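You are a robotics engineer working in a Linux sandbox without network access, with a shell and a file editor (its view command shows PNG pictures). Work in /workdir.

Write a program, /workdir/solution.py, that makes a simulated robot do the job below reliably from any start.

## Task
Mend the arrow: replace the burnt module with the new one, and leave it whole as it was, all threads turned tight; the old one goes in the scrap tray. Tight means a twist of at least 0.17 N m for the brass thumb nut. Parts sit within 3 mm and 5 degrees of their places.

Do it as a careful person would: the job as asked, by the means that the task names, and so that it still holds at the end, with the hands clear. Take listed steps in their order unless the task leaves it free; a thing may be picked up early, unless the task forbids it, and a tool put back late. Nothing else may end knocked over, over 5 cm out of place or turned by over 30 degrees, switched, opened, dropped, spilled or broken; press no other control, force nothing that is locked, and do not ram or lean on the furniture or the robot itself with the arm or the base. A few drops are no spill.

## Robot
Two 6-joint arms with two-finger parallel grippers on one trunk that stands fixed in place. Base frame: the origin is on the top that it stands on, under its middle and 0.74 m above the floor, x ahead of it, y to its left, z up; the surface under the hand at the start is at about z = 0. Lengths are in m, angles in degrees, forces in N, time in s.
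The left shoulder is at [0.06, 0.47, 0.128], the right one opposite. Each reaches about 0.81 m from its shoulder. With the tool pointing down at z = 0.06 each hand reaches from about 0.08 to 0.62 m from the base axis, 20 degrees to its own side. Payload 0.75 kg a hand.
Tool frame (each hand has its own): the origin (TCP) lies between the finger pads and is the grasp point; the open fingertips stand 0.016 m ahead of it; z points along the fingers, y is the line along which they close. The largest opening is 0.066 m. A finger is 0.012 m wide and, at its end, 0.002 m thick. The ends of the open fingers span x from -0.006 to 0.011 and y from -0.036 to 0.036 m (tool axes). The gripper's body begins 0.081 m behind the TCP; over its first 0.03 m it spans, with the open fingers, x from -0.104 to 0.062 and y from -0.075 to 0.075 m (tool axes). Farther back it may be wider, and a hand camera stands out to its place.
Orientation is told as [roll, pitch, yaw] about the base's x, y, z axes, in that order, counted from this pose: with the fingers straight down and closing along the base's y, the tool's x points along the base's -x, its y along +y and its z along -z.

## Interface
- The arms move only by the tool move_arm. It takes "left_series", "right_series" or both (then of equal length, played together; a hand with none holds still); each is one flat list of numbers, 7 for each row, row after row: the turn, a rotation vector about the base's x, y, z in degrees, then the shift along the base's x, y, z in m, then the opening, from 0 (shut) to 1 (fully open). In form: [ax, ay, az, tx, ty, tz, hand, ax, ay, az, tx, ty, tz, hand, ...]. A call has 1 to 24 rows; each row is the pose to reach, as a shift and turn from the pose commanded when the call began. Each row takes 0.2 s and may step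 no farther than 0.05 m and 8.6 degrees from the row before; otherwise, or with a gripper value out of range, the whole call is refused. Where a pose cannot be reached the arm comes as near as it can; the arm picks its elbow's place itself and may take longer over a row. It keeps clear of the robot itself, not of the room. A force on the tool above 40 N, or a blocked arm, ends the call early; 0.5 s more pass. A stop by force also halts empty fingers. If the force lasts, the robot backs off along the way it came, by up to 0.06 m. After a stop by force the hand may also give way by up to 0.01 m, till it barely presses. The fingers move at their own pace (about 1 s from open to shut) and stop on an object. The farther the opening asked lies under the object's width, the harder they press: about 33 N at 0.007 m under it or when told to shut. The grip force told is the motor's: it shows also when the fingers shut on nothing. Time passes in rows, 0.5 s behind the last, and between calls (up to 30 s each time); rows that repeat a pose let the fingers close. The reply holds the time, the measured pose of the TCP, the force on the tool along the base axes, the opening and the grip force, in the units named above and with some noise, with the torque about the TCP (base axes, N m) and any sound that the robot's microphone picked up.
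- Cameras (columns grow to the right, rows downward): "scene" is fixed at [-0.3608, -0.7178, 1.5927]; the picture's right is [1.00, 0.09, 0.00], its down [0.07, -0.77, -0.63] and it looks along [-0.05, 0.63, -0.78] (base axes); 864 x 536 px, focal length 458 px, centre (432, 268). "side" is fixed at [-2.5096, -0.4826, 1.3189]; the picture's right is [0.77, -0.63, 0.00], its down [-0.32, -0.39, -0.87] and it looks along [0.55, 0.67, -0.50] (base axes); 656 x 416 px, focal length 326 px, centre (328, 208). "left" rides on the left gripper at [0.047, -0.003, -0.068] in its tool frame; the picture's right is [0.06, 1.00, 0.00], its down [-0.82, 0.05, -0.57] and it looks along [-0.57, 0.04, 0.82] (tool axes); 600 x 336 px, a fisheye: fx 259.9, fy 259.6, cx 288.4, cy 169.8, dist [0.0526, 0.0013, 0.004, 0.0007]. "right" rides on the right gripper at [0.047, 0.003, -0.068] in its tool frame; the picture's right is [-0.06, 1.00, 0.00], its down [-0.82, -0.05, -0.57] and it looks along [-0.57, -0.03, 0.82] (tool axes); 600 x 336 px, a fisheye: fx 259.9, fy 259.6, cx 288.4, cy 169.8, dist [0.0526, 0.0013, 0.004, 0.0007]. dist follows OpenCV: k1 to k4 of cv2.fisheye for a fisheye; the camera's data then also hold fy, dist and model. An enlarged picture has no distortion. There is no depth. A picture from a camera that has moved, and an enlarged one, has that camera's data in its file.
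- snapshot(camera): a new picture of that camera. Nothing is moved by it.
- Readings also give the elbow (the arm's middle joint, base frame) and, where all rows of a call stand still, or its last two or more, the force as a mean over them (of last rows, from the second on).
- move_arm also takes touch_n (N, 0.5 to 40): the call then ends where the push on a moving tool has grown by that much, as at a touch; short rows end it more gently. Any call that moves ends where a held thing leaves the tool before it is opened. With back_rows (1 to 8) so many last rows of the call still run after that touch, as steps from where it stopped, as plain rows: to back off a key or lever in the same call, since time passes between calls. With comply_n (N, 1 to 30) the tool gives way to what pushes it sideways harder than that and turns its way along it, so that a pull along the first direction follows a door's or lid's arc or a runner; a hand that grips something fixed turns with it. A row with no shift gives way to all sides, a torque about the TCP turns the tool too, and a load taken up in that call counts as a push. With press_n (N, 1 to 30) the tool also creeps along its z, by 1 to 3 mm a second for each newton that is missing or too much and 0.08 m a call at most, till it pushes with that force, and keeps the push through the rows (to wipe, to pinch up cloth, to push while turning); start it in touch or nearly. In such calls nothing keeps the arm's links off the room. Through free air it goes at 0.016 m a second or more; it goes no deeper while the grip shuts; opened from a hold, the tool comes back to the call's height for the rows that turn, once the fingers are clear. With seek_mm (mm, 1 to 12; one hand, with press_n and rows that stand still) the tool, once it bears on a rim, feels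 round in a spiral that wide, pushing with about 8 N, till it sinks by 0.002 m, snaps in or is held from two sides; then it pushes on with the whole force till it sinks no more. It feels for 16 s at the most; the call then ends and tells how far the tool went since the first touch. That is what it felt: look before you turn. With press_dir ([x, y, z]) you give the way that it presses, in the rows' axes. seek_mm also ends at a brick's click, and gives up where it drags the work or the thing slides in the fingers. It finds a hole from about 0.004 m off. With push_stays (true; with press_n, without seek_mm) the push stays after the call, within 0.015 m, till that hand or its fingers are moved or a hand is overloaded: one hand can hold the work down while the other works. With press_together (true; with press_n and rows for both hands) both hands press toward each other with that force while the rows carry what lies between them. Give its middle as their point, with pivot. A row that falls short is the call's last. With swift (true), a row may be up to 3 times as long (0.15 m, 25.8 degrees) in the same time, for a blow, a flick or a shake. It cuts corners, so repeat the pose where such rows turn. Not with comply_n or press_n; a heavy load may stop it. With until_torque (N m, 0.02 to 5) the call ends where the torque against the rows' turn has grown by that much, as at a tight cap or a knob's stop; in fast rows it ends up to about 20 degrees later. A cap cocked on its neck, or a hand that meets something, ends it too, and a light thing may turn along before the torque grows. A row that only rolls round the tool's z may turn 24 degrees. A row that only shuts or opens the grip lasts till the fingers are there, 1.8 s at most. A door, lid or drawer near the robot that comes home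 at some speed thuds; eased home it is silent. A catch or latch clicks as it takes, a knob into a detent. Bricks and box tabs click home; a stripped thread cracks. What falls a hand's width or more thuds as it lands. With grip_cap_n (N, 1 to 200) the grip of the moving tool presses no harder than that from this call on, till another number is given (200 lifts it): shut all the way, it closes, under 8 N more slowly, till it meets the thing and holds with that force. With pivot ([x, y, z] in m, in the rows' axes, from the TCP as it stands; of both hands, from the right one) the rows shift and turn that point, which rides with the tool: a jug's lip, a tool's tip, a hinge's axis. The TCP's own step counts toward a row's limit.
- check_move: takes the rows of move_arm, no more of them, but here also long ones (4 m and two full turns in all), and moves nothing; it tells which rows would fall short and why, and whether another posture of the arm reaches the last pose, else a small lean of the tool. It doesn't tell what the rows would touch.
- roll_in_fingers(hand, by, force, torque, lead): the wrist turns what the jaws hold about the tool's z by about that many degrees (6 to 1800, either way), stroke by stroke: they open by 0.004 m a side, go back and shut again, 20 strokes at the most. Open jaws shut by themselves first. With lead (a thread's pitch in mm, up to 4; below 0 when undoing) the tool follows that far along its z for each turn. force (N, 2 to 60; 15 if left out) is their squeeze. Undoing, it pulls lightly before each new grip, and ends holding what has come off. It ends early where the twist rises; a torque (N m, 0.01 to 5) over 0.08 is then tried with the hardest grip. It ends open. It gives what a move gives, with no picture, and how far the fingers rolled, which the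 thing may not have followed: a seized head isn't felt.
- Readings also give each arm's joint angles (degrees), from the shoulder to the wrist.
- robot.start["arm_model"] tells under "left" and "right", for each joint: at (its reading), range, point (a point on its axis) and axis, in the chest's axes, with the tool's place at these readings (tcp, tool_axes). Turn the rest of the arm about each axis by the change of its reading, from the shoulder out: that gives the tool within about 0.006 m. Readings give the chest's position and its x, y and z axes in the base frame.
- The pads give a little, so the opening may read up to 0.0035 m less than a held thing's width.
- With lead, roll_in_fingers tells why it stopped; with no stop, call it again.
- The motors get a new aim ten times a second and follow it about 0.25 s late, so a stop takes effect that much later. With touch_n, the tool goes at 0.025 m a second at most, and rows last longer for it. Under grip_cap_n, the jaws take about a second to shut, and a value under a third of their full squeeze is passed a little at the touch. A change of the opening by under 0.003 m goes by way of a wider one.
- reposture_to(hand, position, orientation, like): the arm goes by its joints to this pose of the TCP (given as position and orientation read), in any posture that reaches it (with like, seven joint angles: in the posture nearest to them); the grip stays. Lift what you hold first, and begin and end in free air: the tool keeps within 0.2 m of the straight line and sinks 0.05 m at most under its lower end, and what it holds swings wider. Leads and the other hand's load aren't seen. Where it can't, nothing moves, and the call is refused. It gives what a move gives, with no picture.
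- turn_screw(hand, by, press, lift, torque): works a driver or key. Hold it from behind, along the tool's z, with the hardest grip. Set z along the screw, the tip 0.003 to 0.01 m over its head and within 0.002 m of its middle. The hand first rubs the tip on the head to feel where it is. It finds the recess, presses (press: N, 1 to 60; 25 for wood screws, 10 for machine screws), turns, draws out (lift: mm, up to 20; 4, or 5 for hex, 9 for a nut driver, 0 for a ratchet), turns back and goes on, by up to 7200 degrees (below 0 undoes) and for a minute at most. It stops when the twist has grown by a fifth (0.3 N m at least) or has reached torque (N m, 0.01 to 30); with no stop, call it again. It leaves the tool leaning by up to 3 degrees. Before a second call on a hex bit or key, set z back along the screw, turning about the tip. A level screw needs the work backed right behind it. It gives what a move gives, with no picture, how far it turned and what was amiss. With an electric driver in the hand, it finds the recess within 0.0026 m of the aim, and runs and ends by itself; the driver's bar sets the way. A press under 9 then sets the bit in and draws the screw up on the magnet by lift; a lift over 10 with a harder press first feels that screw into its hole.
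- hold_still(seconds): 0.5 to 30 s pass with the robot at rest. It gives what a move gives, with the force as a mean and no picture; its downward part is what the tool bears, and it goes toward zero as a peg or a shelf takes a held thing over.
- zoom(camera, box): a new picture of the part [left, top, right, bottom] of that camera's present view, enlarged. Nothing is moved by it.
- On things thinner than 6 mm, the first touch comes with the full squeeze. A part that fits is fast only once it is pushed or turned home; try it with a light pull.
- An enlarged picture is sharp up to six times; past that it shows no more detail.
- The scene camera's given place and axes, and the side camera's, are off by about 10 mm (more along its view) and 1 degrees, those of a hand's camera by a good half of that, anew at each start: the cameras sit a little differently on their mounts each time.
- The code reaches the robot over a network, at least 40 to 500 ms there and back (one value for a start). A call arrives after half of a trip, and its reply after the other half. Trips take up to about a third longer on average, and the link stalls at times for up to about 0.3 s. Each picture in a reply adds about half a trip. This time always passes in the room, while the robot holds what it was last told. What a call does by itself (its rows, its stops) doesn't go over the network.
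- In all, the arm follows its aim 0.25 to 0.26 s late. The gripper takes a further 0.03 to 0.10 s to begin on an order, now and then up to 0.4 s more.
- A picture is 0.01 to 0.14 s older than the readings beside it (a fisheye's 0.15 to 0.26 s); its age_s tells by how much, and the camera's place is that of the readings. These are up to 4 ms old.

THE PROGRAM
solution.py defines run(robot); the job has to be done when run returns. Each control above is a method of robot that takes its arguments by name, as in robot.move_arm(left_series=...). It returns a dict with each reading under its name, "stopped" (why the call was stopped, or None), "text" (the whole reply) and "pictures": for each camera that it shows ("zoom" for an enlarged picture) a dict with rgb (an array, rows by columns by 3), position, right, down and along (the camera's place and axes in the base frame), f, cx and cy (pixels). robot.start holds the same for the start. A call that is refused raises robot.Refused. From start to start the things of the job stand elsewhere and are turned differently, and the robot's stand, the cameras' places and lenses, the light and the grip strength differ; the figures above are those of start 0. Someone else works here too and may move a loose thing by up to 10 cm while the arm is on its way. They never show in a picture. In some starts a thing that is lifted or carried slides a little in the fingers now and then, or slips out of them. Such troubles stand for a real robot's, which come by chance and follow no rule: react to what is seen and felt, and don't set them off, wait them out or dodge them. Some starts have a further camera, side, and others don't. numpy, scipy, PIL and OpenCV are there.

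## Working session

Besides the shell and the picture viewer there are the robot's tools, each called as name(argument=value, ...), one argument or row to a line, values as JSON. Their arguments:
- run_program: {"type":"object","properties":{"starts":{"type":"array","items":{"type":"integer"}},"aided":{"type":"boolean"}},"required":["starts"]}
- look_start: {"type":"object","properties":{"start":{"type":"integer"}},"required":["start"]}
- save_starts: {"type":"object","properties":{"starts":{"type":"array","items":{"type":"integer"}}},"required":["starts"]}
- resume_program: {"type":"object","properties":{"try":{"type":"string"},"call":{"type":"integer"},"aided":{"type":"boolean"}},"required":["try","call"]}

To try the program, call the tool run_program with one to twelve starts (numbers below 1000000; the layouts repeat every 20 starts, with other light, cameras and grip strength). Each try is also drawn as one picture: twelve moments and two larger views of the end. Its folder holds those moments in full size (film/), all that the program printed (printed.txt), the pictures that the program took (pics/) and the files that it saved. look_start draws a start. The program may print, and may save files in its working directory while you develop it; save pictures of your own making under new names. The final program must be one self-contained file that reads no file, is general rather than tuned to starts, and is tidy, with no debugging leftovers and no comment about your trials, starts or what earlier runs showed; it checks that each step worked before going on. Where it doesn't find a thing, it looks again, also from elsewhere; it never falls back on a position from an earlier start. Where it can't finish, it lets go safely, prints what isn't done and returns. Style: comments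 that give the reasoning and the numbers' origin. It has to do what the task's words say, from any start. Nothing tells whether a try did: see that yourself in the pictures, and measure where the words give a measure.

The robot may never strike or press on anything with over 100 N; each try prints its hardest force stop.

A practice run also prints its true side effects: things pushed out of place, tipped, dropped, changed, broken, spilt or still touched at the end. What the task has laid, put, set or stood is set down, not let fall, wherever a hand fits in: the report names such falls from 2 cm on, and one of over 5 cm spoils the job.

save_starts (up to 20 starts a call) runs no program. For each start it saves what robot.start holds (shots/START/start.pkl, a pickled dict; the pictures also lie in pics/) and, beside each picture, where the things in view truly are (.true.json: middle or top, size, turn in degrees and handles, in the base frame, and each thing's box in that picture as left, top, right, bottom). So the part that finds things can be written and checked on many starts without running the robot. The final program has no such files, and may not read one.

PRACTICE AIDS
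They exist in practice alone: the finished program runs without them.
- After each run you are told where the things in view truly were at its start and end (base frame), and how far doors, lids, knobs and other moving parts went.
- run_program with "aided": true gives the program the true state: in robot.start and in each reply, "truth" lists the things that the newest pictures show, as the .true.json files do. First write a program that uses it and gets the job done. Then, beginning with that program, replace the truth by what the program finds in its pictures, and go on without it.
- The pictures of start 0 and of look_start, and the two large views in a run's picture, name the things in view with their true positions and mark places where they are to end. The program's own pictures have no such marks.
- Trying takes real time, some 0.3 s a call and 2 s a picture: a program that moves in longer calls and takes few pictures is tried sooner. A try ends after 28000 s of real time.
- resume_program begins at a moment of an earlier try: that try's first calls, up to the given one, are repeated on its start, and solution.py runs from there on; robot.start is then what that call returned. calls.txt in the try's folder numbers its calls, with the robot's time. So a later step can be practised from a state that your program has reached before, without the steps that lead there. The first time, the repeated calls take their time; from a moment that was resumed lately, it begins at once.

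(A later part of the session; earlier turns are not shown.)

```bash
                if earlier < 3 and all(norm(middle - lead[0]) > 0.03 for lead in leads):
                    tried.append(middle)
                    leads.append((middle, near, yaw_of(view.arm.pose @ DOWN) / DEG + 120 if earlier or height == near else None))
            places = leads + places
        raise Trouble(f'the {thing.name} is nowhere to be seen')

    # ------------------------------------------------------------ calibration

    def calibrate(self, sightings):
        """Fit the joints' zero errors, and the board's place, to sightings of the board lying level."""
        board = self.laid_flat(self.board, self.board.pose)

        def misses(x):
            level, offsets, rows = board @ flat(*x[12:]), dict(zip(self.arms, (x[:6], x[6:12]))), []
            for view, seen, sigma in sightings:
                camera = view.arm.kinematics(view.q + offsets[view.arm])[0] @ view.arm.mount
                rows.append(gap(inverse(level) @ camera @ seen, np.eye(4)) / sigma)
            # The wrist's joints are read some degrees wrong, the big joints less.
            return np.r_[np.concatenate(rows), x[:12] / np.tile([3, 3.6, 3.6, 9, 9, 9], 2) / DEG, x[12:] / [0.1, 0.1, 1]]

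        x = least_squares(misses, np.r_[self.left.offset, self.right.offset, 0, 0, 0], loss='soft_l1', x_scale=0.01).x
        self.left.offset, self.right.offset = x[:6], x[6:12]
        self.record(self.board, board @ flat(*x[12:]))

    def mount_camera(self, arm):
        """Measure where a camera sits on its hand, from the fingers in its pictures."""
        pictures, told = [(View(self.robot.start['pictures'][arm.side]), self.robot.start[arm.side + '_opening'])], arm.mount
        for point in sorted(SWEEP, key=lambda point: abs(point[1] - 0.4 * arm.shoulder[1]))[:3]:
            if self.viewpoint(arm, point, 0.2):
                pictures = [(arm.look(), arm.opening), (arm.look([135, 30, 465, 336]), arm.opening)] + pictures[-1:]
                arm.mount, fit = find_mount(pictures, told)
                if fit.share > 0.6:
                    return
        raise Trouble(f'the {arm.side} camera does not show its fingers clearly')

    def calibrate_arm(self, arm, sightings):
        """Sight the board from several postures: (place along it, height, lean, turn against it)."""
        self.mount_camera(arm)
        whites = []
        for x, height, lean, turn in ((0.02, 0.16, 10, 90), (0.075, 0.11, 0, -90), (-0.02, 0.11, 25, 45), (0.06, 0.1, 30, 135),
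                                      (0.05, 0.13, 15, 0), (0.0, 0.15, 20, -45), (0.06, 0.12, 10, 90), (0.03, 0.14, 25, -135)):
            if self.board.pose is None:
                self.find(self.board, [arm])
            yaws = yaw_of(self.board.pose) + (turn + np.array([0, 180, 30, -30])) * DEG
            if not self.viewpoint(arm, apply(self.board.pose, [x, 0, 0]), height, yaws, (lean, 35, 45)):
                continue
            view = arm.look()
            view.doubt = amounts(4, 4, 4, 1, 1, 1) if whites else view.doubt
            fit = self.measure(view, self.board, self.board.pose, 2)
            if not fit.sure:
                fit = next(iter(self.candidates(view, self.board)), fit)
                if fit.sure and norm(gap(fit.pose, self.board.pose)[:2]) > (0.015 if whites else 0.045):
                    raise Moved('the sign was moved')
            if fit.sure:
                sigma = np.hypot(np.sqrt(np.diag(fit.covariance)), amounts(0.5, 0.5, 0.5, 0.15, 0.15, 0.15))
                sightings.append((view, inverse(view.pose) @ fit.pose, sigma))
                whites.append(view.white)
                self.calibrate(sightings)
            if len(whites) == 4:
                arm.white, arm.calibrated = np.median(whites, axis=0), True
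                return
        raise Trouble(f'the {arm.side} camera does not show the sign clearly')

    def survey(self):
        self.withdraw(self.right)
        for attempt in range(3):
            try:
                sightings = []
                for arm in self.arms:
                    if not arm.calibrated or attempt:
                        self.calibrate_arm(arm, sightings)
                break
            except Moved:
                self.board.pose = None
        views = [self.look_from_above(point, 0.2, self.arms, np.array([90, -90, 60, -60]) * DEG) for point in SWEEP[::-1]]
        for thing in (self.tray, self.new):
            fits = [fit for view in views if view for fit in self.candidates(view, thing)[:1]]
            if fits:
                thing.pose = max(fits, key=lambda fit: fit.share * fit.count).pose
            self.find(thing)
'''
open('e_job.py','w').write(s)
s=open('a_base.py').read()
s=s.replace('''left its fingers."""
''','''left its fingers."""


class Moved(Trouble):
    """A thing is no longer where it was seen."""
''')
open('a_base.py','w').write(s)
s=open('c_things.py').read()
s=s.replace("    round, squeeze = False, 200 ","    least = 28                          # so many points of its outline have to be seen\n    round, squeeze = False, 200 ")
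s=s.replace("np.arange(0, 360, 8) * DEG\n","np.arange(0, 360, 8) * DEG\n    least = 55\n")
s=s.replace("    squeeze = 20        # it is hollow","    least, squeeze = 60, 20         # it is hollow, so it is gripped lightly")
s=s.replace("name, size, FLOOR = 'scrap tray', np.array([110, 90, 24]) * MM, 4 * MM","name, size, least, FLOOR = 'scrap tray', np.array([110, 90, 24]) * MM, 55, 4 * MM")
open('c_things.py','w').write(s)
E
cat > f_steps.py <<'E'


# ---------------------------------------------------------------- the job

LEANS = (0, 15, -15, 30, -30, 40, -40)      # of a grasp, about the line along which the fingers close
SPREAD = 20 * MM                            # open fingers stand this much wider than what they take
TURN = 2 * np.pi


class Job(Bench):

    # ------------------------------------------------------------ handling

    def free_places(self, thing, near, arm):
        """Points on the bare bench with room for a thing and the fingers round it. The first are
        near a given point, within an arm's easy reach, and not where the right hand holds the sign."""
        gaps = cv2.distanceTransform(self.bare.astype(np.uint8), cv2.DIST_L2, 5)[::10, ::10].ravel() * CELL
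        points = np.pad(MAP[::10, ::10].reshape(-1, 2), ((0, 0), (0, 1)))
        clear = np.min([gaps, distance(points, self.boxes(thing)), self.back - points[:, 0], np.hypot(*points.T[:2]) - 0.1], axis=0)
        needed = max(norm(thing.size[:2]) / 2 + 15 * MM, 45 * MM)
        reach = np.linalg.norm(points - arm.shoulder * [1, 1, 0], axis=1)
        cost = np.linalg.norm(points - near * [1, 1, 0], axis=1) + 3 * np.maximum(abs(reach - 0.38) - 0.14, 0)
        cost += 8 * np.maximum(needed - clear, 0)
        if self.burnt.seat is not None:
            cost += 2 * np.maximum(0.12 - np.linalg.norm(points - apply(self.board.pose, [0.19, 0, 0]), axis=1), 0)
        chosen = []
        for i in np.argsort(cost):
            if clear[i] > needed - 12 * MM and all(norm(points[i] - point) > 0.035 for point in chosen) and len(chosen) < 10:
                chosen.append(points[i])
        return chosen

    def parking(self, thing, near, arm, turn=np.eye(4)):
        """Poses for a thing on the bare bench, tipped by `turn` from the way it lies now."""
        lying = turn @ frame(self.laid_flat(thing, thing.pose)[:3, :3])
        points = box_points(lying, thing.size)
        lying = shift(*-points.mean(0)[:2], -points[:, 2].min()) @ lying
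        return [shift(*point) @ spin(z=yaw * DEG) @ lying for point in self.free_places(thing, near, arm)
                for yaw in (0, 45, -45, 90, -90, 135, -135, 180)]

    def best_place(self, arm, grasp, width, places, boxes, limit=1.0):
        """The place at which an arm is most at ease with that grasp; early ones are preferred."""
        best = (0.0, None)
        for rank, place in enumerate(places):
            cost = rank * 0.1 * MM
            if min(limit, 22 * MM) - cost <= best[0]:
                break
            best = max(best, (min(limit, self.comfort(arm, place @ grasp, width + SPREAD, boxes)) - cost, place), key=lambda b: b[0])
        return best

    def plan(self, thing, places, arms, leans):
        """The arm, grasp and width that serve best to take a thing to one of these places, or None."""
        boxes, best, choice = self.boxes(thing), 3 * MM, None
        for arm in arms:
            for grasp, width, cost in thing.grasps(leans):
                if 22 * MM - cost > best and (limit := self.comfort(arm, thing.pose @ grasp, width + SPREAD, boxes)) - cost > best:
                    score = self.best_place(arm, grasp, width, places, boxes, limit)[0] - cost
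                    if score > best:
                        best, choice = score, (arm, grasp, width)
        return choice

    def approach(self, arm, thing, grasp, width):
        """Bring the open fingers round a thing, looking again at each stage: someone may move it."""
        planned = thing.pose
        over = box_points(planned, thing.size)[:, 2].max() - (planned @ grasp @ TIPS)[2, 3] + 12 * MM
        self.travel(arm, shift(z=over + 8 * MM) @ planned @ grasp, width + SPREAD)
        for height in (over, 0.0, 0.0):
            if not self.see(arm.look(), thing) or apart(thing.pose, planned) > 20 * MM:
                arm.rise(max(over + 8 * MM + (planned @ grasp)[2, 3] - arm.pose[2, 3], 5 * MM))
                raise Moved(f'the {thing.name} was moved')
            goal = shift(z=height) @ thing.pose @ grasp
            if abs(goal[2, 3] - arm.pose[2, 3]) > 4 * MM:
                arm.move(goal, 3 * MM)
            arm.settle(goal, *((1.5 * MM, 3 * MM) if height else (0.6 * MM, 1.5 * MM)))

    def grip(self, arm, thing, width, force=None):
        arm.set_grip(0, force or thing.squeeze)
        if not -4 * MM < arm.opening - width < 2 * MM:      # the pads give by up to 3.5 mm
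            found = arm.opening
            arm.set_grip(width + SPREAD)
            arm.rise(30 * MM)
            raise Moved(f'the fingers shut to {found / MM:.0f} mm on the {thing.name}')
        arm.load, arm.held, arm.width = thing, inverse(arm.pose) @ thing.pose, width

    def pick(self, thing, arm, grasp, width):
        self.withdraw(arm.other)
        self.approach(arm, thing, grasp, width)
        self.grip(arm, thing, width)
        height, thing.seat = 47 * MM if thing is self.hood and thing.seat is not None else 20 * MM, None
        arm.rise(height, 3 * MM)        # the hood has to clear the stud
        self.see_load(arm.look())
        return arm

    def let_go(self, arm):
        arm.ease()
        arm.set_grip(arm.width + SPREAD)

    def put_down(self, arm, places):
        """Set the load down at one of these places, and rise clear of it."""
        thing = arm.load
        place = self.best_place(arm, inverse(arm.held), arm.width, places, self.boxes(thing))[1]
        if place is None:
            raise Trouble(f'the {arm.side} hand reaches no place for the {thing.name}')
        self.travel(arm, shift(z=30 * MM) @ place @ inverse(arm.held))
        self.lower_onto(arm, place)

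    def lower_onto(self, arm, place):
        thing = arm.load
        self.see_load(arm.look())
        goal = place @ inverse(arm.held)
        arm.move(shift(z=6 * MM) @ goal)
        arm.set_down(arm.pose[2, 3] - goal[2, 3])
        self.let_go(arm)
        thing.pose = self.laid_flat(thing, thing.pose)
        arm.rise(max(thing.size) if not thing.upright else 35 * MM)
        return self.see(arm.look(), thing)

    def take(self, thing, places, arms, leans):
        """Get a thing into a hand that can put it at one of the places. If it lies on its side, or
        out of those hands' reach, either hand first sets it down in a better way."""
        for _ in range(5):
            if thing.seat is None or not self.see(self.left.look(), thing):
                self.find(thing)
            if thing is self.burnt and apart(thing.pose, self.board.pose @ Board.SOCKET) < 5 * MM:
                return self.pull_out()
            right_way = thing.upright or thing is self.burnt
            if right_way and (choice := self.plan(thing, places(), arms, leans)):
                return self.pick(thing, *choice)
            turn = np.eye(4)
            if not right_way:       # tipped by 72 degrees it falls onto the next face by itself
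                up = self.laid_flat(thing, thing.pose)[:3]
                turn = spin(*72 * DEG * (up[:, 1] if up[2, 2] < -0.5 else np.cross(up[:, 2], [0, 0, 1])))
            near = thing.middle if thing is not self.burnt else self.tray.middle
            halfway = self.parking(thing, near, arms[0], turn)
            if not (choice := self.plan(thing, halfway, self.arms, LEANS)):
                break
            self.put_down(self.pick(thing, *choice), halfway)
        raise Trouble(f'the {thing.name} cannot be gripped where it lies')

    def bring(self, thing, places, put, arms, leans=LEANS):
        """Take a thing and have `put` set it in its place, until that tells that it has worked.
        What slips or is moved on the way is looked for and taken again."""
        for _ in range(8):
            try:
                holders = [arm for arm in self.arms if arm.load is thing]
                if put(holders[0] if holders else self.take(thing, places, arms, leans)):
                    return
            except Slipped as event:
                print(event)
                thing.seat, thing.pose = None, self.laid_flat(thing, thing.pose)
            except Moved as event:
                print(event)
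        raise Trouble(f'the {thing.name} would not go into its place')

    def park(self, thing):
        def places():
            return self.parking(thing, apply(self.board.pose, Board.HOOD[:3, 3]), self.left)

        def put(arm):
            self.put_down(arm, places())
            return True

        self.bring(thing, places, put, self.arms)

    def align(self, arm, seat, height, within):
        """Hold the load that high over its seat. Load and board are measured in the same picture, so the
        arm's errors drop out. Returns the height that is left."""
        for _ in range(6):
            view = arm.look()
            if not (self.see_load(view) and self.see(view, self.board)):
                arm.rise(20 * MM)
                self.find(self.board, [arm])
                raise Moved(f'the {arm.load.name} and its seat do not show as they did')
            goal = self.board.pose @ shift(z=height) @ seat
            miss = gap(goal, arm.load.pose)
            if norm(miss[:2]) < within and abs(miss[2]) < 2.2 * MM and norm(miss[3:]) < 1.6 * DEG:
                break
            if norm(miss[:3]) > 5 * MM:
                arm.move(goal @ inverse(arm.held), 3 * MM)
            arm.settle(goal @ inverse(arm.held), 0.7 * within, 1.8 * MM, arm.held)
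        return height - miss[2]

    def lower_into(self, arm, seat, clear, first_touch):
        """Bring the load over its seat, `clear` above it, and down; it may touch from `first_touch` on."""
        self.travel(arm, self.board.pose @ shift(z=clear) @ seat @ inverse(arm.held))
        self.align(arm, seat, clear, 1.5 * MM)
        arm.set_down(self.align(arm, seat, first_touch + 3 * MM, 0.5 * MM))

    def off_seat(self, view, thing, seat, freedom):
        """How far a part is from its seat, along and about the board's axes; None if it does not show there."""
        if not self.see(view, self.board):
            return None
        view.doubt = np.zeros(6)
        fit = self.fit(view, thing, self.board.pose @ seat, self.board.pose @ seat, freedom)
        return gap(inverse(self.board.pose) @ fit.pose, seat) if fit.sure else None

    def leave_seated(self, arm, seat):
        """Let go of the load and rise. Tells if it sits on its seat."""
        thing = arm.load
        self.let_go(arm)
        arm.rise(32 * MM, 4 * MM)
        off = self.off_seat(arm.look(), thing, seat, amounts(1, 1, 2, 2, 2, 2))
        if off is not None and norm(off[:2]) < 2 * MM and off[2] < 1.6 * MM and norm(off[3:]) < 3 * DEG:
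            thing.seat, thing.pose = seat, self.board.pose @ seat
        return thing.seat is not None

    # ------------------------------------------------------------ the nut

    def nut_grasp(self, angle):
        """The left hand's grasp of the nut on the stud, in the board's frame, with the last joint at that angle."""
        arm, grasp = self.left, Board.NUT @ shift(z=19.5 * MM) @ DOWN
        for yaw in (0, np.pi):
            if (q := arm.posture(self.board.pose @ grasp @ spin(z=yaw))) is not None:
                turned = arm.pose_at(q + ROLL * (angle - q[5]))
                return inverse(self.board.pose) @ turned
        raise Trouble('the left hand does not reach the stud')

    def stroke(self):
        """The longest turn of the last joint that has room over the stud: (start, end) for undoing."""
        angles, boxes = np.arange(-145, 146, 10) * DEG, self.boxes(self.nut)
        free = [self.room(self.board.pose @ self.nut_grasp(angle), 45 * MM, boxes, gain=6) > 12 * MM for angle in angles]
        ends = np.flatnonzero(np.diff(np.r_[0, free, 0])).reshape(-1, 2)
        if not len(ends) or np.diff(ends).max() < 6:
            raise Trouble('the hand has no room to turn the nut')
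        first, last = ends[np.diff(ends).argmax()]
        ccw = self.left.axes[5] @ self.left.home[:3, 2] < 0
        return (angles[first], angles[last - 1])[::1 if ccw else -1]

    def regrip_nut(self, angle, force):
        """Open, turn back to that angle, centre on the stud and grip. Returns the nut's height over its seat."""
        arm = self.left
        if arm.load:
            self.let_go(arm)
        arm.roll(angle - arm.q[5])
        arm.ease()
        off = self.off_seat(arm.look(), self.nut, self.nut.seat, amounts(0.5, 0.5, 1.5, 0.5, 0.5, 0.1))
        if off is None:
            arm.rise(30 * MM)
            raise Moved('the nut does not show on the stud')
        self.nut.seat = shift(z=off[2]) @ self.nut.seat
        self.record(self.board, self.board.pose)
        height = self.nut.seat[2, 3] - Board.NUT[2, 3]
        arm.settle(self.board.pose @ shift(z=height) @ self.nut_grasp(arm.q[5]))
        self.grip(arm, self.nut, Nut.size[0], force)
        return height

    def undo_nut(self):
        arm = self.left
        self.find(self.nut, [arm])
        start, end = self.stroke()
        self.approach(arm, self.nut, inverse(Board.NUT) @ self.nut_grasp(start), Nut.size[0])
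        self.tight = self.regrip_nut(start, 200)
        # The sign lies loose: pressed onto the bench, it stays put while the nut breaks free.
        arm.press(12)
        arm.roll(np.sign(end - start) * 15 * DEG, 4 * DEG)
        arm.ease()
        turned = 0.0
        for _ in range(40):
            arm.roll(end - arm.q[5])
            turned += abs(end - start)
            if turned > 7 * TURN:       # the stud stands 7 mm over the hood, and its pitch is 1 mm
                break
            height = self.regrip_nut(start, 200)
        self.nut.seat = None
        arm.ease()
        arm.rise(14 * MM, 2 * MM)
        self.see_load(arm.look())
        self.park(self.nut)

    # ------------------------------------------------------------ the steps

    def lift_hood(self):
        self.park(self.hood)

    def tray_places(self):
        lying = frame(self.laid_flat(self.burnt, self.burnt.pose)[:3, :3])
        points = box_points(lying, Module.size)
        middle = shift(*self.tray.middle[:2] - points.mean(0)[:2], Tray.FLOOR - points[:, 2].min())
        return [middle @ shift(*points.mean(0)[:2]) @ spin(z=yaw * DEG) @ shift(*-points.mean(0)[:2]) @ lying
                for yaw in sorted(range(-180, 180, 20), key=abs)]

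    def plan_pull(self):
        """A grasp of the burnt module for the left hand, and a pose in which the shut right hand presses on the
        board's end beside it, both in the board's frame. The hands lean apart to make room for each other."""
        board, boxes, best, choice = self.board.pose, self.boxes(self.burnt), 4 * MM, None
        holds = []
        for y, heading, yaw in product((-0.03, -0.05, 0.0, 0.05), (-45, 0, 45), range(0, 360, 45)):
            hold = leaning([0.108, y, Board.size[2]], heading * DEG, 35 * DEG, (heading + yaw) * DEG) @ inverse(TIPS)
            ease = self.comfort(self.right, board @ shift(z=9 * MM) @ hold, 0, boxes + self.burnt.boxes())
            if ease > best:
                holds.append((ease, hold))
        for grasp, width, _ in self.burnt.grasps((30, -30, 20, -20)):
            poses = [shift(z=height) @ self.burnt.pose @ grasp for height in (0, 30 * MM)]
            ease = min(self.comfort(self.left, pose, width + SPREAD, boxes) for pose in poses)
            if width > Module.size[0] or ease <= best:
                continue
            if self.best_place(self.left, grasp, width, self.tray_places(), boxes)[1] is None:
                ease -= 8 * MM
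            for limit, hold in holds:
                if min(ease, limit) > best:
                    other = gripper_boxes(board @ hold, 0)
                    score = min(ease, limit, *(self.room(pose, width + SPREAD, other, gain=2) for pose in poses))
                    if score > best:
                        best, choice = score, (grasp, hold)
        if choice is None:
            raise Trouble('the two hands have no room beside each other on the sign')
        return choice

    def pull_out(self):
        """The socket holds the module harder than the sign weighs, so the right hand holds the sign down."""
        left, right, burnt = self.left, self.right, self.burnt
        burnt.seat = Board.SOCKET
        self.record(self.board, self.board.pose)
        grasp, hold = self.plan_pull()
        self.withdraw(left)
        self.travel(right, self.board.pose @ shift(z=45 * MM) @ hold, 0)
        for height in (20 * MM, 10 * MM):
            if not self.see(right.look(), self.board):
                raise Moved('the sign was moved')
            right.move(self.board.pose @ shift(z=height) @ hold)
            right.settle(self.board.pose @ shift(z=height) @ hold, 1.5 * MM, 3 * MM)
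        right.set_down(right.pose[2, 3] - (self.board.pose @ hold)[2, 3] - 4 * MM)     # a corner of the tip touches first
        right.press(15)
        right.pressing = True
        try:
            self.approach(left, burnt, grasp, Module.size[0])
            self.grip(left, burnt, Module.size[0])
            seated, burnt.seat = left.pose[2, 3], None
            for force in range(2, 21, 2):
                left.press(-force)
                if left.pose[2, 3] - seated > 6 * MM:       # the socket is 5 mm deep
                    break
            else:
                self.let_go(left)
                left.rise(30 * MM)
                raise Moved('the burnt module stays in its socket')
            left.ease()
            left.rise(seated + 22 * MM - left.pose[2, 3], 3 * MM)
            self.see_load(left.look())
        finally:
            right.ease()
            right.move(shift(z=10 * MM) @ right.pose @ shift(z=-25 * MM))
            self.withdraw(right)
        return left

    def scrap_module(self):
        def put(arm):
            for _ in range(3):
                place = self.best_place(arm, inverse(arm.held), arm.width, self.tray_places(), self.boxes(self.burnt))[1]
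                if place is None:       # this hand does not reach the tray: the other one takes over
                    self.put_down(arm, self.parking(self.burnt, self.tray.middle, arm.other))
                    return False
                self.travel(arm, shift(z=45 * MM) @ place @ inverse(arm.held))
                planned = self.tray.pose
                if not self.see(arm.look(), self.tray):
                    self.find(self.tray, [arm])
                elif apart(self.tray.pose, planned) < 12 * MM:
                    self.lower_onto(arm, place)
                    return True
            return False

        self.bring(self.burnt, self.tray_places, put, self.arms[::-1])

    def fit_module(self):
        def put(arm):
            self.sounds.clear()
            self.lower_into(arm, Board.SOCKET, 20 * MM, 5 * MM)
            for force in (8, 14, 20):
                if self.sounds[-1:] != ['snap']:
                    arm.press(force)
            return self.leave_seated(arm, Board.SOCKET)

        self.bring(self.new, lambda: [self.board.pose @ Board.SOCKET], put, [self.left])

    def fit_hood(self):
        def put(arm):
            self.lower_into(arm, Board.HOOD, 47 * MM, 7 * MM)
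            arm.press(6)
            return self.leave_seated(arm, Board.HOOD)

        self.bring(self.hood, lambda: [self.board.pose @ Board.HOOD], put, [self.left])

    def fit_nut(self):
        pass

    def clear_hands(self):
        for arm in self.arms:
            self.withdraw(arm)


STEPS = [(Job.survey, 'finding the things'), (Job.undo_nut, 'taking off the thumb nut'), (Job.lift_hood, 'taking off the hood'),
         (Job.scrap_module, 'putting the burnt module in the scrap tray'), (Job.fit_module, 'fitting the new module'),
         (Job.fit_hood, 'putting the hood back'), (Job.fit_nut, 'tightening the thumb nut'), (Job.clear_hands, 'clearing the hands')]


def run(robot):
    job = Job(robot)
    for done, (step, _) in enumerate(STEPS):
        try:
            step(job)
        except (Trouble, robot.Refused) as trouble:
            print(f'Stopped: {trouble}. Not done:', '; '.join(words for _, words in STEPS[done:]) + '.')
            return
E
cat > devwrap.py <<'E'


# ======== dev only
import pickle as _pk, time as _tm, traceback as _tb, sys as _sys
np.set_printoptions(suppress=True,linewidth=220,precision=2)
U=np.array([1000]*3+[57.3]*3)
RESUME=None; UNTIL=99; VERBOSE=1
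#CFG
class Logged:
    def __init__(s,robot):
        s._r=robot; s.start=robot.start; s.Refused=robot.Refused; s.log=[('start',{},s._pack(robot.start))]; s.views=[]
    def _pack(s,r):
        o={k:v for k,v in r.items() if k!='pictures'}
        o['pictures']={c:{k:(cv2.imencode('.png',v)[1] if k=='rgb' else v) for k,v in p.items()} for c,p in r.get('pictures',{}).items() if c not in('scene','side')}
        return o
    def __getattr__(s,n):
        f=getattr(s._r,n)
        def g(**kw):
            r=f(**kw); s.log.append((n,kw,s._pack(r)))
            if r.get('stopped'): P('  STOP',r['stopped'])
            if r.get('heard'): P('  HEARD',r['heard'])
            return r
        return g
_R=None
def P(*a): print(f'[{len(_R.log)-1}]',*a)
def ps(T): return 'None' if T is None else f'({T[0,3]*1000:.1f},{T[1,3]*1000:.1f},{T[2,3]*1000:.1f},y{yaw_of(T)/DEG:.1f},t{np.degrees(np.arccos(np.clip(abs(T[2,2]),0,1))):.1f})'
def _wrap(cls,name,show):
    f=getattr(cls,name)
    def g(self,*a,**k):
        t=_tm.process_time(); r=f(self,*a,**k); m=show(self,r,*a,**k); t=_tm.process_time()-t
        if m: P(m,f'<{t:.0f}s>' if t>3 else '')
        return r
    setattr(cls,name,g)
def _fit(s,r,view,thing,guess,pivot,freedom):
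    _R.views.append(dict(call=view.call,side=view.arm.side,pose=view.pose,mount=view.arm.mount,opening=view.opening,white=view.white,thing=thing.name,guess=guess,fit=r.pose,share=r.share,count=r.count,doubt=view.doubt,pivot=pivot,freedom=freedom,hiders=[(p.pose,p.size) for p in s.parts if p is not thing and p.pose is not None]))
    if r.share>.4 or VERBOSE>1: return f'  fit#{len(_R.views)-1} {thing.name} {r.share:.2f}/{r.count} {ps(r.pose)} d={gap(r.pose,guess)*U}'
def _look(s,r,*a,**k): r.call=len(_R.log)-1; r.opening=s.opening
_wrap(Arm,'look',_look); _wrap(Bench,'fit',_fit)
_wrap(Bench,'travel',lambda s,r,arm,goal,*a,**k:f'travel {arm.side} {ps(goal@DOWN)} miss {gap(arm.pose,goal)*U} q {(arm.q/DEG).round()} sag {(arm.command-arm.q-arm.lead)/DEG}')
_wrap(Arm,'settle',lambda s,r,goal,*a,**k:f'  settle {gap(s.pose@TIPS,goal@TIPS)*U}')
_wrap(Arm,'set_down',lambda s,r,d:f'  set_down {d*1000:.1f} -> {ps(s.pose@DOWN)} F {s.force} load {ps(s.load.pose) if s.load else None}')
_wrap(Arm,'press',lambda s,r,f,*a,**k:f'  press {s.side} {f} -> {ps(s.pose@DOWN)} F {s.force} other {s.other.force}')
_wrap(Arm,'roll',lambda s,r,f,*a,**k:f'  roll {f/DEG:.0f} -> {ps(s.pose@DOWN)} J6 {s.q[5]/DEG:.1f} lead {s.lead[5]/DEG:.2f} F {s.force} T {s.torque} op {s.opening}' if s.load else None)
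_wrap(Bench,'calibrate',lambda s,r,S:f'calib {s.left.offset/DEG} {s.right.offset/DEG} board {ps(s.board.pose)}')
_wrap(Bench,'mount_camera',lambda s,r,arm:f'mount {arm.mount[:3,3]*1000}')
_wrap(Bench,'find',lambda s,r,t,*a,**k:f'FOUND {t.name} {ps(t.pose)} back {s.back:.3f}')
_wrap(Bench,'see_load',lambda s,r,v:f'  held {r} {gap(inverse(DOWN)@v.arm.held,np.eye(4))[:3]*1000} tilt {np.degrees(np.arccos(abs(v.arm.held[2,2]))):.1f}')
_wrap(Job,'grip',lambda s,r,arm,t,*a,**k:f'GRIP {t.name} {arm.side} {arm.opening} {ps(arm.pose@DOWN)}')
_wrap(Job,'plan',lambda s,r,t,pl,*a,**k:f'plan {t.name} {len(pl)} places -> '+(f'{r[0].side} {ps(r[1]@DOWN)}' if r else 'None'))
_wrap(Job,'plan_pull',lambda s,r:f'plan_pull {ps(r[0]@DOWN)} {r[0][:3,2]} hold {ps(r[1]@TIPS@DOWN)} {r[1][:3,2]}')
_wrap(Job,'off_seat',lambda s,r,v,t,*a:f'  off_seat {t.name} {None if r is None else r*U}')
_wrap(Job,'regrip_nut',lambda s,r,*a:f'  nut height {r*1000:.2f} board {ps(s.board.pose)}')
_wrap(Job,'align',lambda s,r,arm,seat,*a:f'  aligned {r*1000:.1f} {gap(inverse(s.board.pose)@arm.load.pose,seat)*U}')
_THINGS=('board','tray','new','nut','hood','burnt')
def _state(j):
    name=lambda t: next((n for n in _THINGS if getattr(j,n) is t),None)
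    return dict(job={k:v for k,v in j.__dict__.items() if k not in _THINGS+('robot','left','right','arms','parts','sounds')},things={n:dict(getattr(j,n).__dict__) for n in _THINGS},
        arms=[({k:v for k,v in a.__dict__.items() if k not in('robot','other','load','sounds')},name(a.load)) for a in j.arms])
def _restore(robot,st):
    j=Job.__new__(Job); j.__dict__.update(st['job']); j.robot=robot; j.sounds=[]
    for n,c in zip(_THINGS,(Board,Tray,NewModule,Nut,Hood,BurntModule)): t=c(); t.__dict__.update(st['things'][n]); setattr(j,n,t)
    j.parts=[j.nut,j.hood,j.burnt,j.new]; arms=[]
    for d,l in st['arms']:
        a=Arm.__new__(Arm); a.__dict__.update(d); a.robot=robot; a.sounds=j.sounds; a.load=getattr(j,l) if l else None; arms.append(a)
    j.left,j.right=j.arms=tuple(arms); j.left.other,j.right.other=j.right,j.left
    return j
def truth():
    for n,k,r in _R.log[::-1]:
        if r.get('truth'): return [(t['name'][:9],t['centre'],t['yaw'],t['tilt']) for t in r['truth'] if 'centre' in t and 'neon' not in t['name'] and 'leaf' not in t['name']]
_Job=Job
def _mk(robot):
    return _restore(robot,_pk.load(open(f'/workdir/runs/{RESUME[0]}/step{RESUME[1]}.pkl','rb'))) if RESUME else _Job(robot)
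def _step(i,f):
    def g(job):
        if RESUME and i<=RESUME[1] or i>UNTIL: return
        P('=====',f.__name__)
        try: f(job)
        except Exception: _tb.print_exc(file=_sys.stdout); raise
        _pk.dump(_state(job),open(f'step{i}.pkl','wb')); P('CHECKPOINT',i,f.__name__,truth() or '')
    return g
_run=run
def run(robot):
    global _R,STEPS,Job
    _R=Logged(robot); S=STEPS; STEPS=[(_step(i,f),w) for i,(f,w) in enumerate(S)]; Job=_mk
    try: _run(_R)
    finally: Job=_Job; STEPS=S; _pk.dump(_R.log,open('log.pkl','wb')); _pk.dump(_R.views,open('fits.pkl','wb'))
E
sed -i 's/Job\.__new__(Job)/_Job.__new__(_Job)/' devwrap.py
cat > mk.sh <<'E'
#!/bin/bash
# mk.sh "cfg" [extra.py]   |   mk.sh final
cd /workdir/dev
if [ "$1" = final ]; then cat a_base.py b_vision.py c_things.py d_arm.py e_job.py f_steps.py > ../solution.py
else (cat a_base.py b_vision.py c_things.py d_arm.py e_job.py f_steps.py $2; sed "s/^#CFG/$1/" devwrap.py) > ../solution.py; fi
python3 -m py_compile ../solution.py && wc -l ../solution.py
E
./mk.sh "UNTIL=0"
```

```text
1728 ../solution.py
```

run_program(
  starts=[16],
  aided=true,
)

```text
start 16: the program ran to its end; ended at 139 s after 51 calls; force stops 0; side effects: none; picture: runs/020_start16/film.png
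truly, at the start (base frame, m): arrow sign board middle [0.227, 0.157, 0.024], turned -63.0 degrees; grey hood middle [0.261, 0.09, 0.026], turned -63.0 degrees; new module middle [0.163, -0.119, 0.01], turned 80.0 degrees; brass thumb nut middle [0.239, 0.079, 0.047], turned -63.0 degrees; scrap tray top [0.276, -0.152, 0.004], turned 82.0 degrees; scrap tray middle [0.276, -0.152, 0.012], turned 82.0 degrees; arrow sign leaflet middle [0.571, -0.008, 0.133], turned -90.0 degrees; yellow neon reel middle [0.545, 0.405, 0.018], turned -138.0 degrees; blue neon vee middle [0.294, -0.315, 0.008], turned -86.0 degrees; orange neon curl middle [0.391, -0.34, 0.008], turned -98.0 degrees; long blue neon stroke middle [0.195, -0.315, 0.008], turned -93.0 degrees
truly, at the end (base frame, m): arrow sign board middle [0.227, 0.157, 0.024], turned -63.0 degrees; grey hood middle [0.261, 0.09, 0.026], turned -63.0 degrees; new module middle [0.163, -0.119, 0.01], turned 80.0 degrees; brass thumb nut middle [0.239, 0.079, 0.047], turned -63.0 degrees; scrap tray top [0.276, -0.152, 0.004], turned 82.0 degrees; scrap tray middle [0.276, -0.152, 0.012], turned 82.0 degrees; long blue neon stroke middle [0.195, -0.315, 0.008], turned -93.0 degrees; blue neon vee middle [0.294, -0.315, 0.008], turned -86.0 degrees; orange neon curl middle [0.391, -0.34, 0.008], turned -98.0 degrees; orange neon arc middle [0.225, 0.714, 0.008], turned 180.0 degrees; yellow neon reel middle [0.545, 0.405, 0.018], turned -138.0 degrees; arrow sign leaflet middle [0.571, -0.008, 0.133], turned -90.0 degrees; marked clear plate middle [0.27, -0.53, 0.005], turned -90.0 degrees; white neon leg middle [0.273, 0.83, 0.008], turned -93.0 degrees; orange neon reel middle [0.575, 0.69, 0.018], turned -138.0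 degrees
0. 102.   6.  71.  56.] sag [-0.9  -0.82  1.26  0.94 -1.13 -1.38] 
[49]   fit#15 scrap tray 1.00/118 (281.5,-153.2,-1.8,y82.3,t0.1) d=[-1.46  0.28 -1.83 -0.03  0.08  0.18] 
[49] FOUND scrap tray (281.5,-153.2,-1.8,y82.3,t0.1) back 0.360 
[49]   fit#16 new module 0.69/48 (172.3,-121.9,-0.1,y76.3,t0.0) d=[ 0.32  2.08 -0.11  0.02 -0.02 -3.65] 
[49]   fit#17 new module 0.73/51 (172.5,-120.8,-0.3,y74.6,t8.6) d=[ 0.47  3.15 -0.29  6.23 -5.97 -5.65] 
[49]   fit#20 new module 0.73/51 (169.5,-132.6,11.2,y-70.9,t89.9) d=[-0.81 -1.21 -0.83 -0.08 -0.03 -0.98] 
[49]   fit#21 new module 0.76/53 (169.4,-131.9,9.8,y76.3,t86.4) d=[-0.95 -0.58 -2.17  3.46 -0.84  0.09] 
[49]   fit#26 new module 0.51/36 (170.7,-121.0,-0.2,y79.7,t0.0) d=[ 0.72  1.04 -0.16  0.01 -0.03 -0.26] 
[49]   fit#27 new module 0.59/41 (171.0,-120.3,-0.6,y77.9,t6.8) d=[ 1.01  1.66 -0.61  0.91 -6.71 -2.19] 
[49]   fit#29 new module 0.71/50 (167.8,-129.5,12.3,y124.6,t90.0) d=[-0.51  1.91  0.26  0.04  0.03  0.2 ] 
[49]   fit#30 new module 0.73/51 (168.2,-129.7,12.8,y171.5,t90.0) d=[-0.2   1.7   0.81  0.63  3.94  1.22] 
[49]   fit#33 new module 0.50/35 (172.4,-137.3,22.3,y171.3,t90.0) d=[ 4.03 -1.92 -0.7  -0.06 -0.08  1.32] 
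[49]   fit#34 new module 0.76/53 (172.9,-133.8,20.9,y171.7,t80.0) d=[ 4.58  1.52 -2.11  9.75 -2.54  1.76] 
[50] travel right (171.3,-123.2,110.0,y-0.5,t0.0) miss [ 2.14 -1.08  1.51 -0.17 -0.41 -0.01] q [ 70.   4. 107.   6.  70.  73.] sag [-0.77 -0.67  1.37  1.42 -1.43 -1.45] 
[51]   fit#37 new module 0.49/34 (167.9,-131.9,11.8,y168.8,t90.0) d=[-1.64  0.7  -0.21  0.01  0.07  0.89] 
[51]   fit#38 new module 0.80/56 (167.7,-129.5,14.0,y-90.0,t77.3) d=[ -1.83   3.02   2.86 -12.82   0.03  -0.04] 
[51]   fit#39 new module 0.81/57 (168.5,-119.9,-1.3,y79.8,t0.1) d=[ 0.54  0.08 -1.32  0.09  0.03 -0.18] 
[51]   fit#42 new module 0.83/58 (166.8,-129.6,15.9,y-76.7,t78.6) d=[  0.48  -0.27   3.93 -12.21  -3.07  -1.62] 
[51]   fit#44 new module 0.76/53 (165.3,-131.4,24.0,y168.9,t89.9) d=[ 4.92 -2.07  1.01 -0.07 -0.08 -1.06] 
[51]   fit#45 new module 0.86/60 (160.6,-130.8,27.0,y169.9,t89.5) d=[ 0.29 -1.46  4.04  2.76 12.9  -0.1 ] 
[51] FOUND new module (168.5,-119.9,-1.3,y79.8,t0.1) back 0.360 <4s>
[51] CHECKPOINT 0 survey [('arrow sig', [0.227, 0.157, 0.024], -63.0, 0), ('grey hood', [0.261, 0.09, 0.026], -63.0, 0), ('new modul', [0.163, -0.119, 0.01], 80.0, 0), ('brass thu', [0.239, 0.079, 0.047], -63.0, 0), ('scrap tra', [0.276, -0.152, 0.012], 82.0, 0), ('marked cl', [0.27, -0.53, 0.005], -90.0, 0)]
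```

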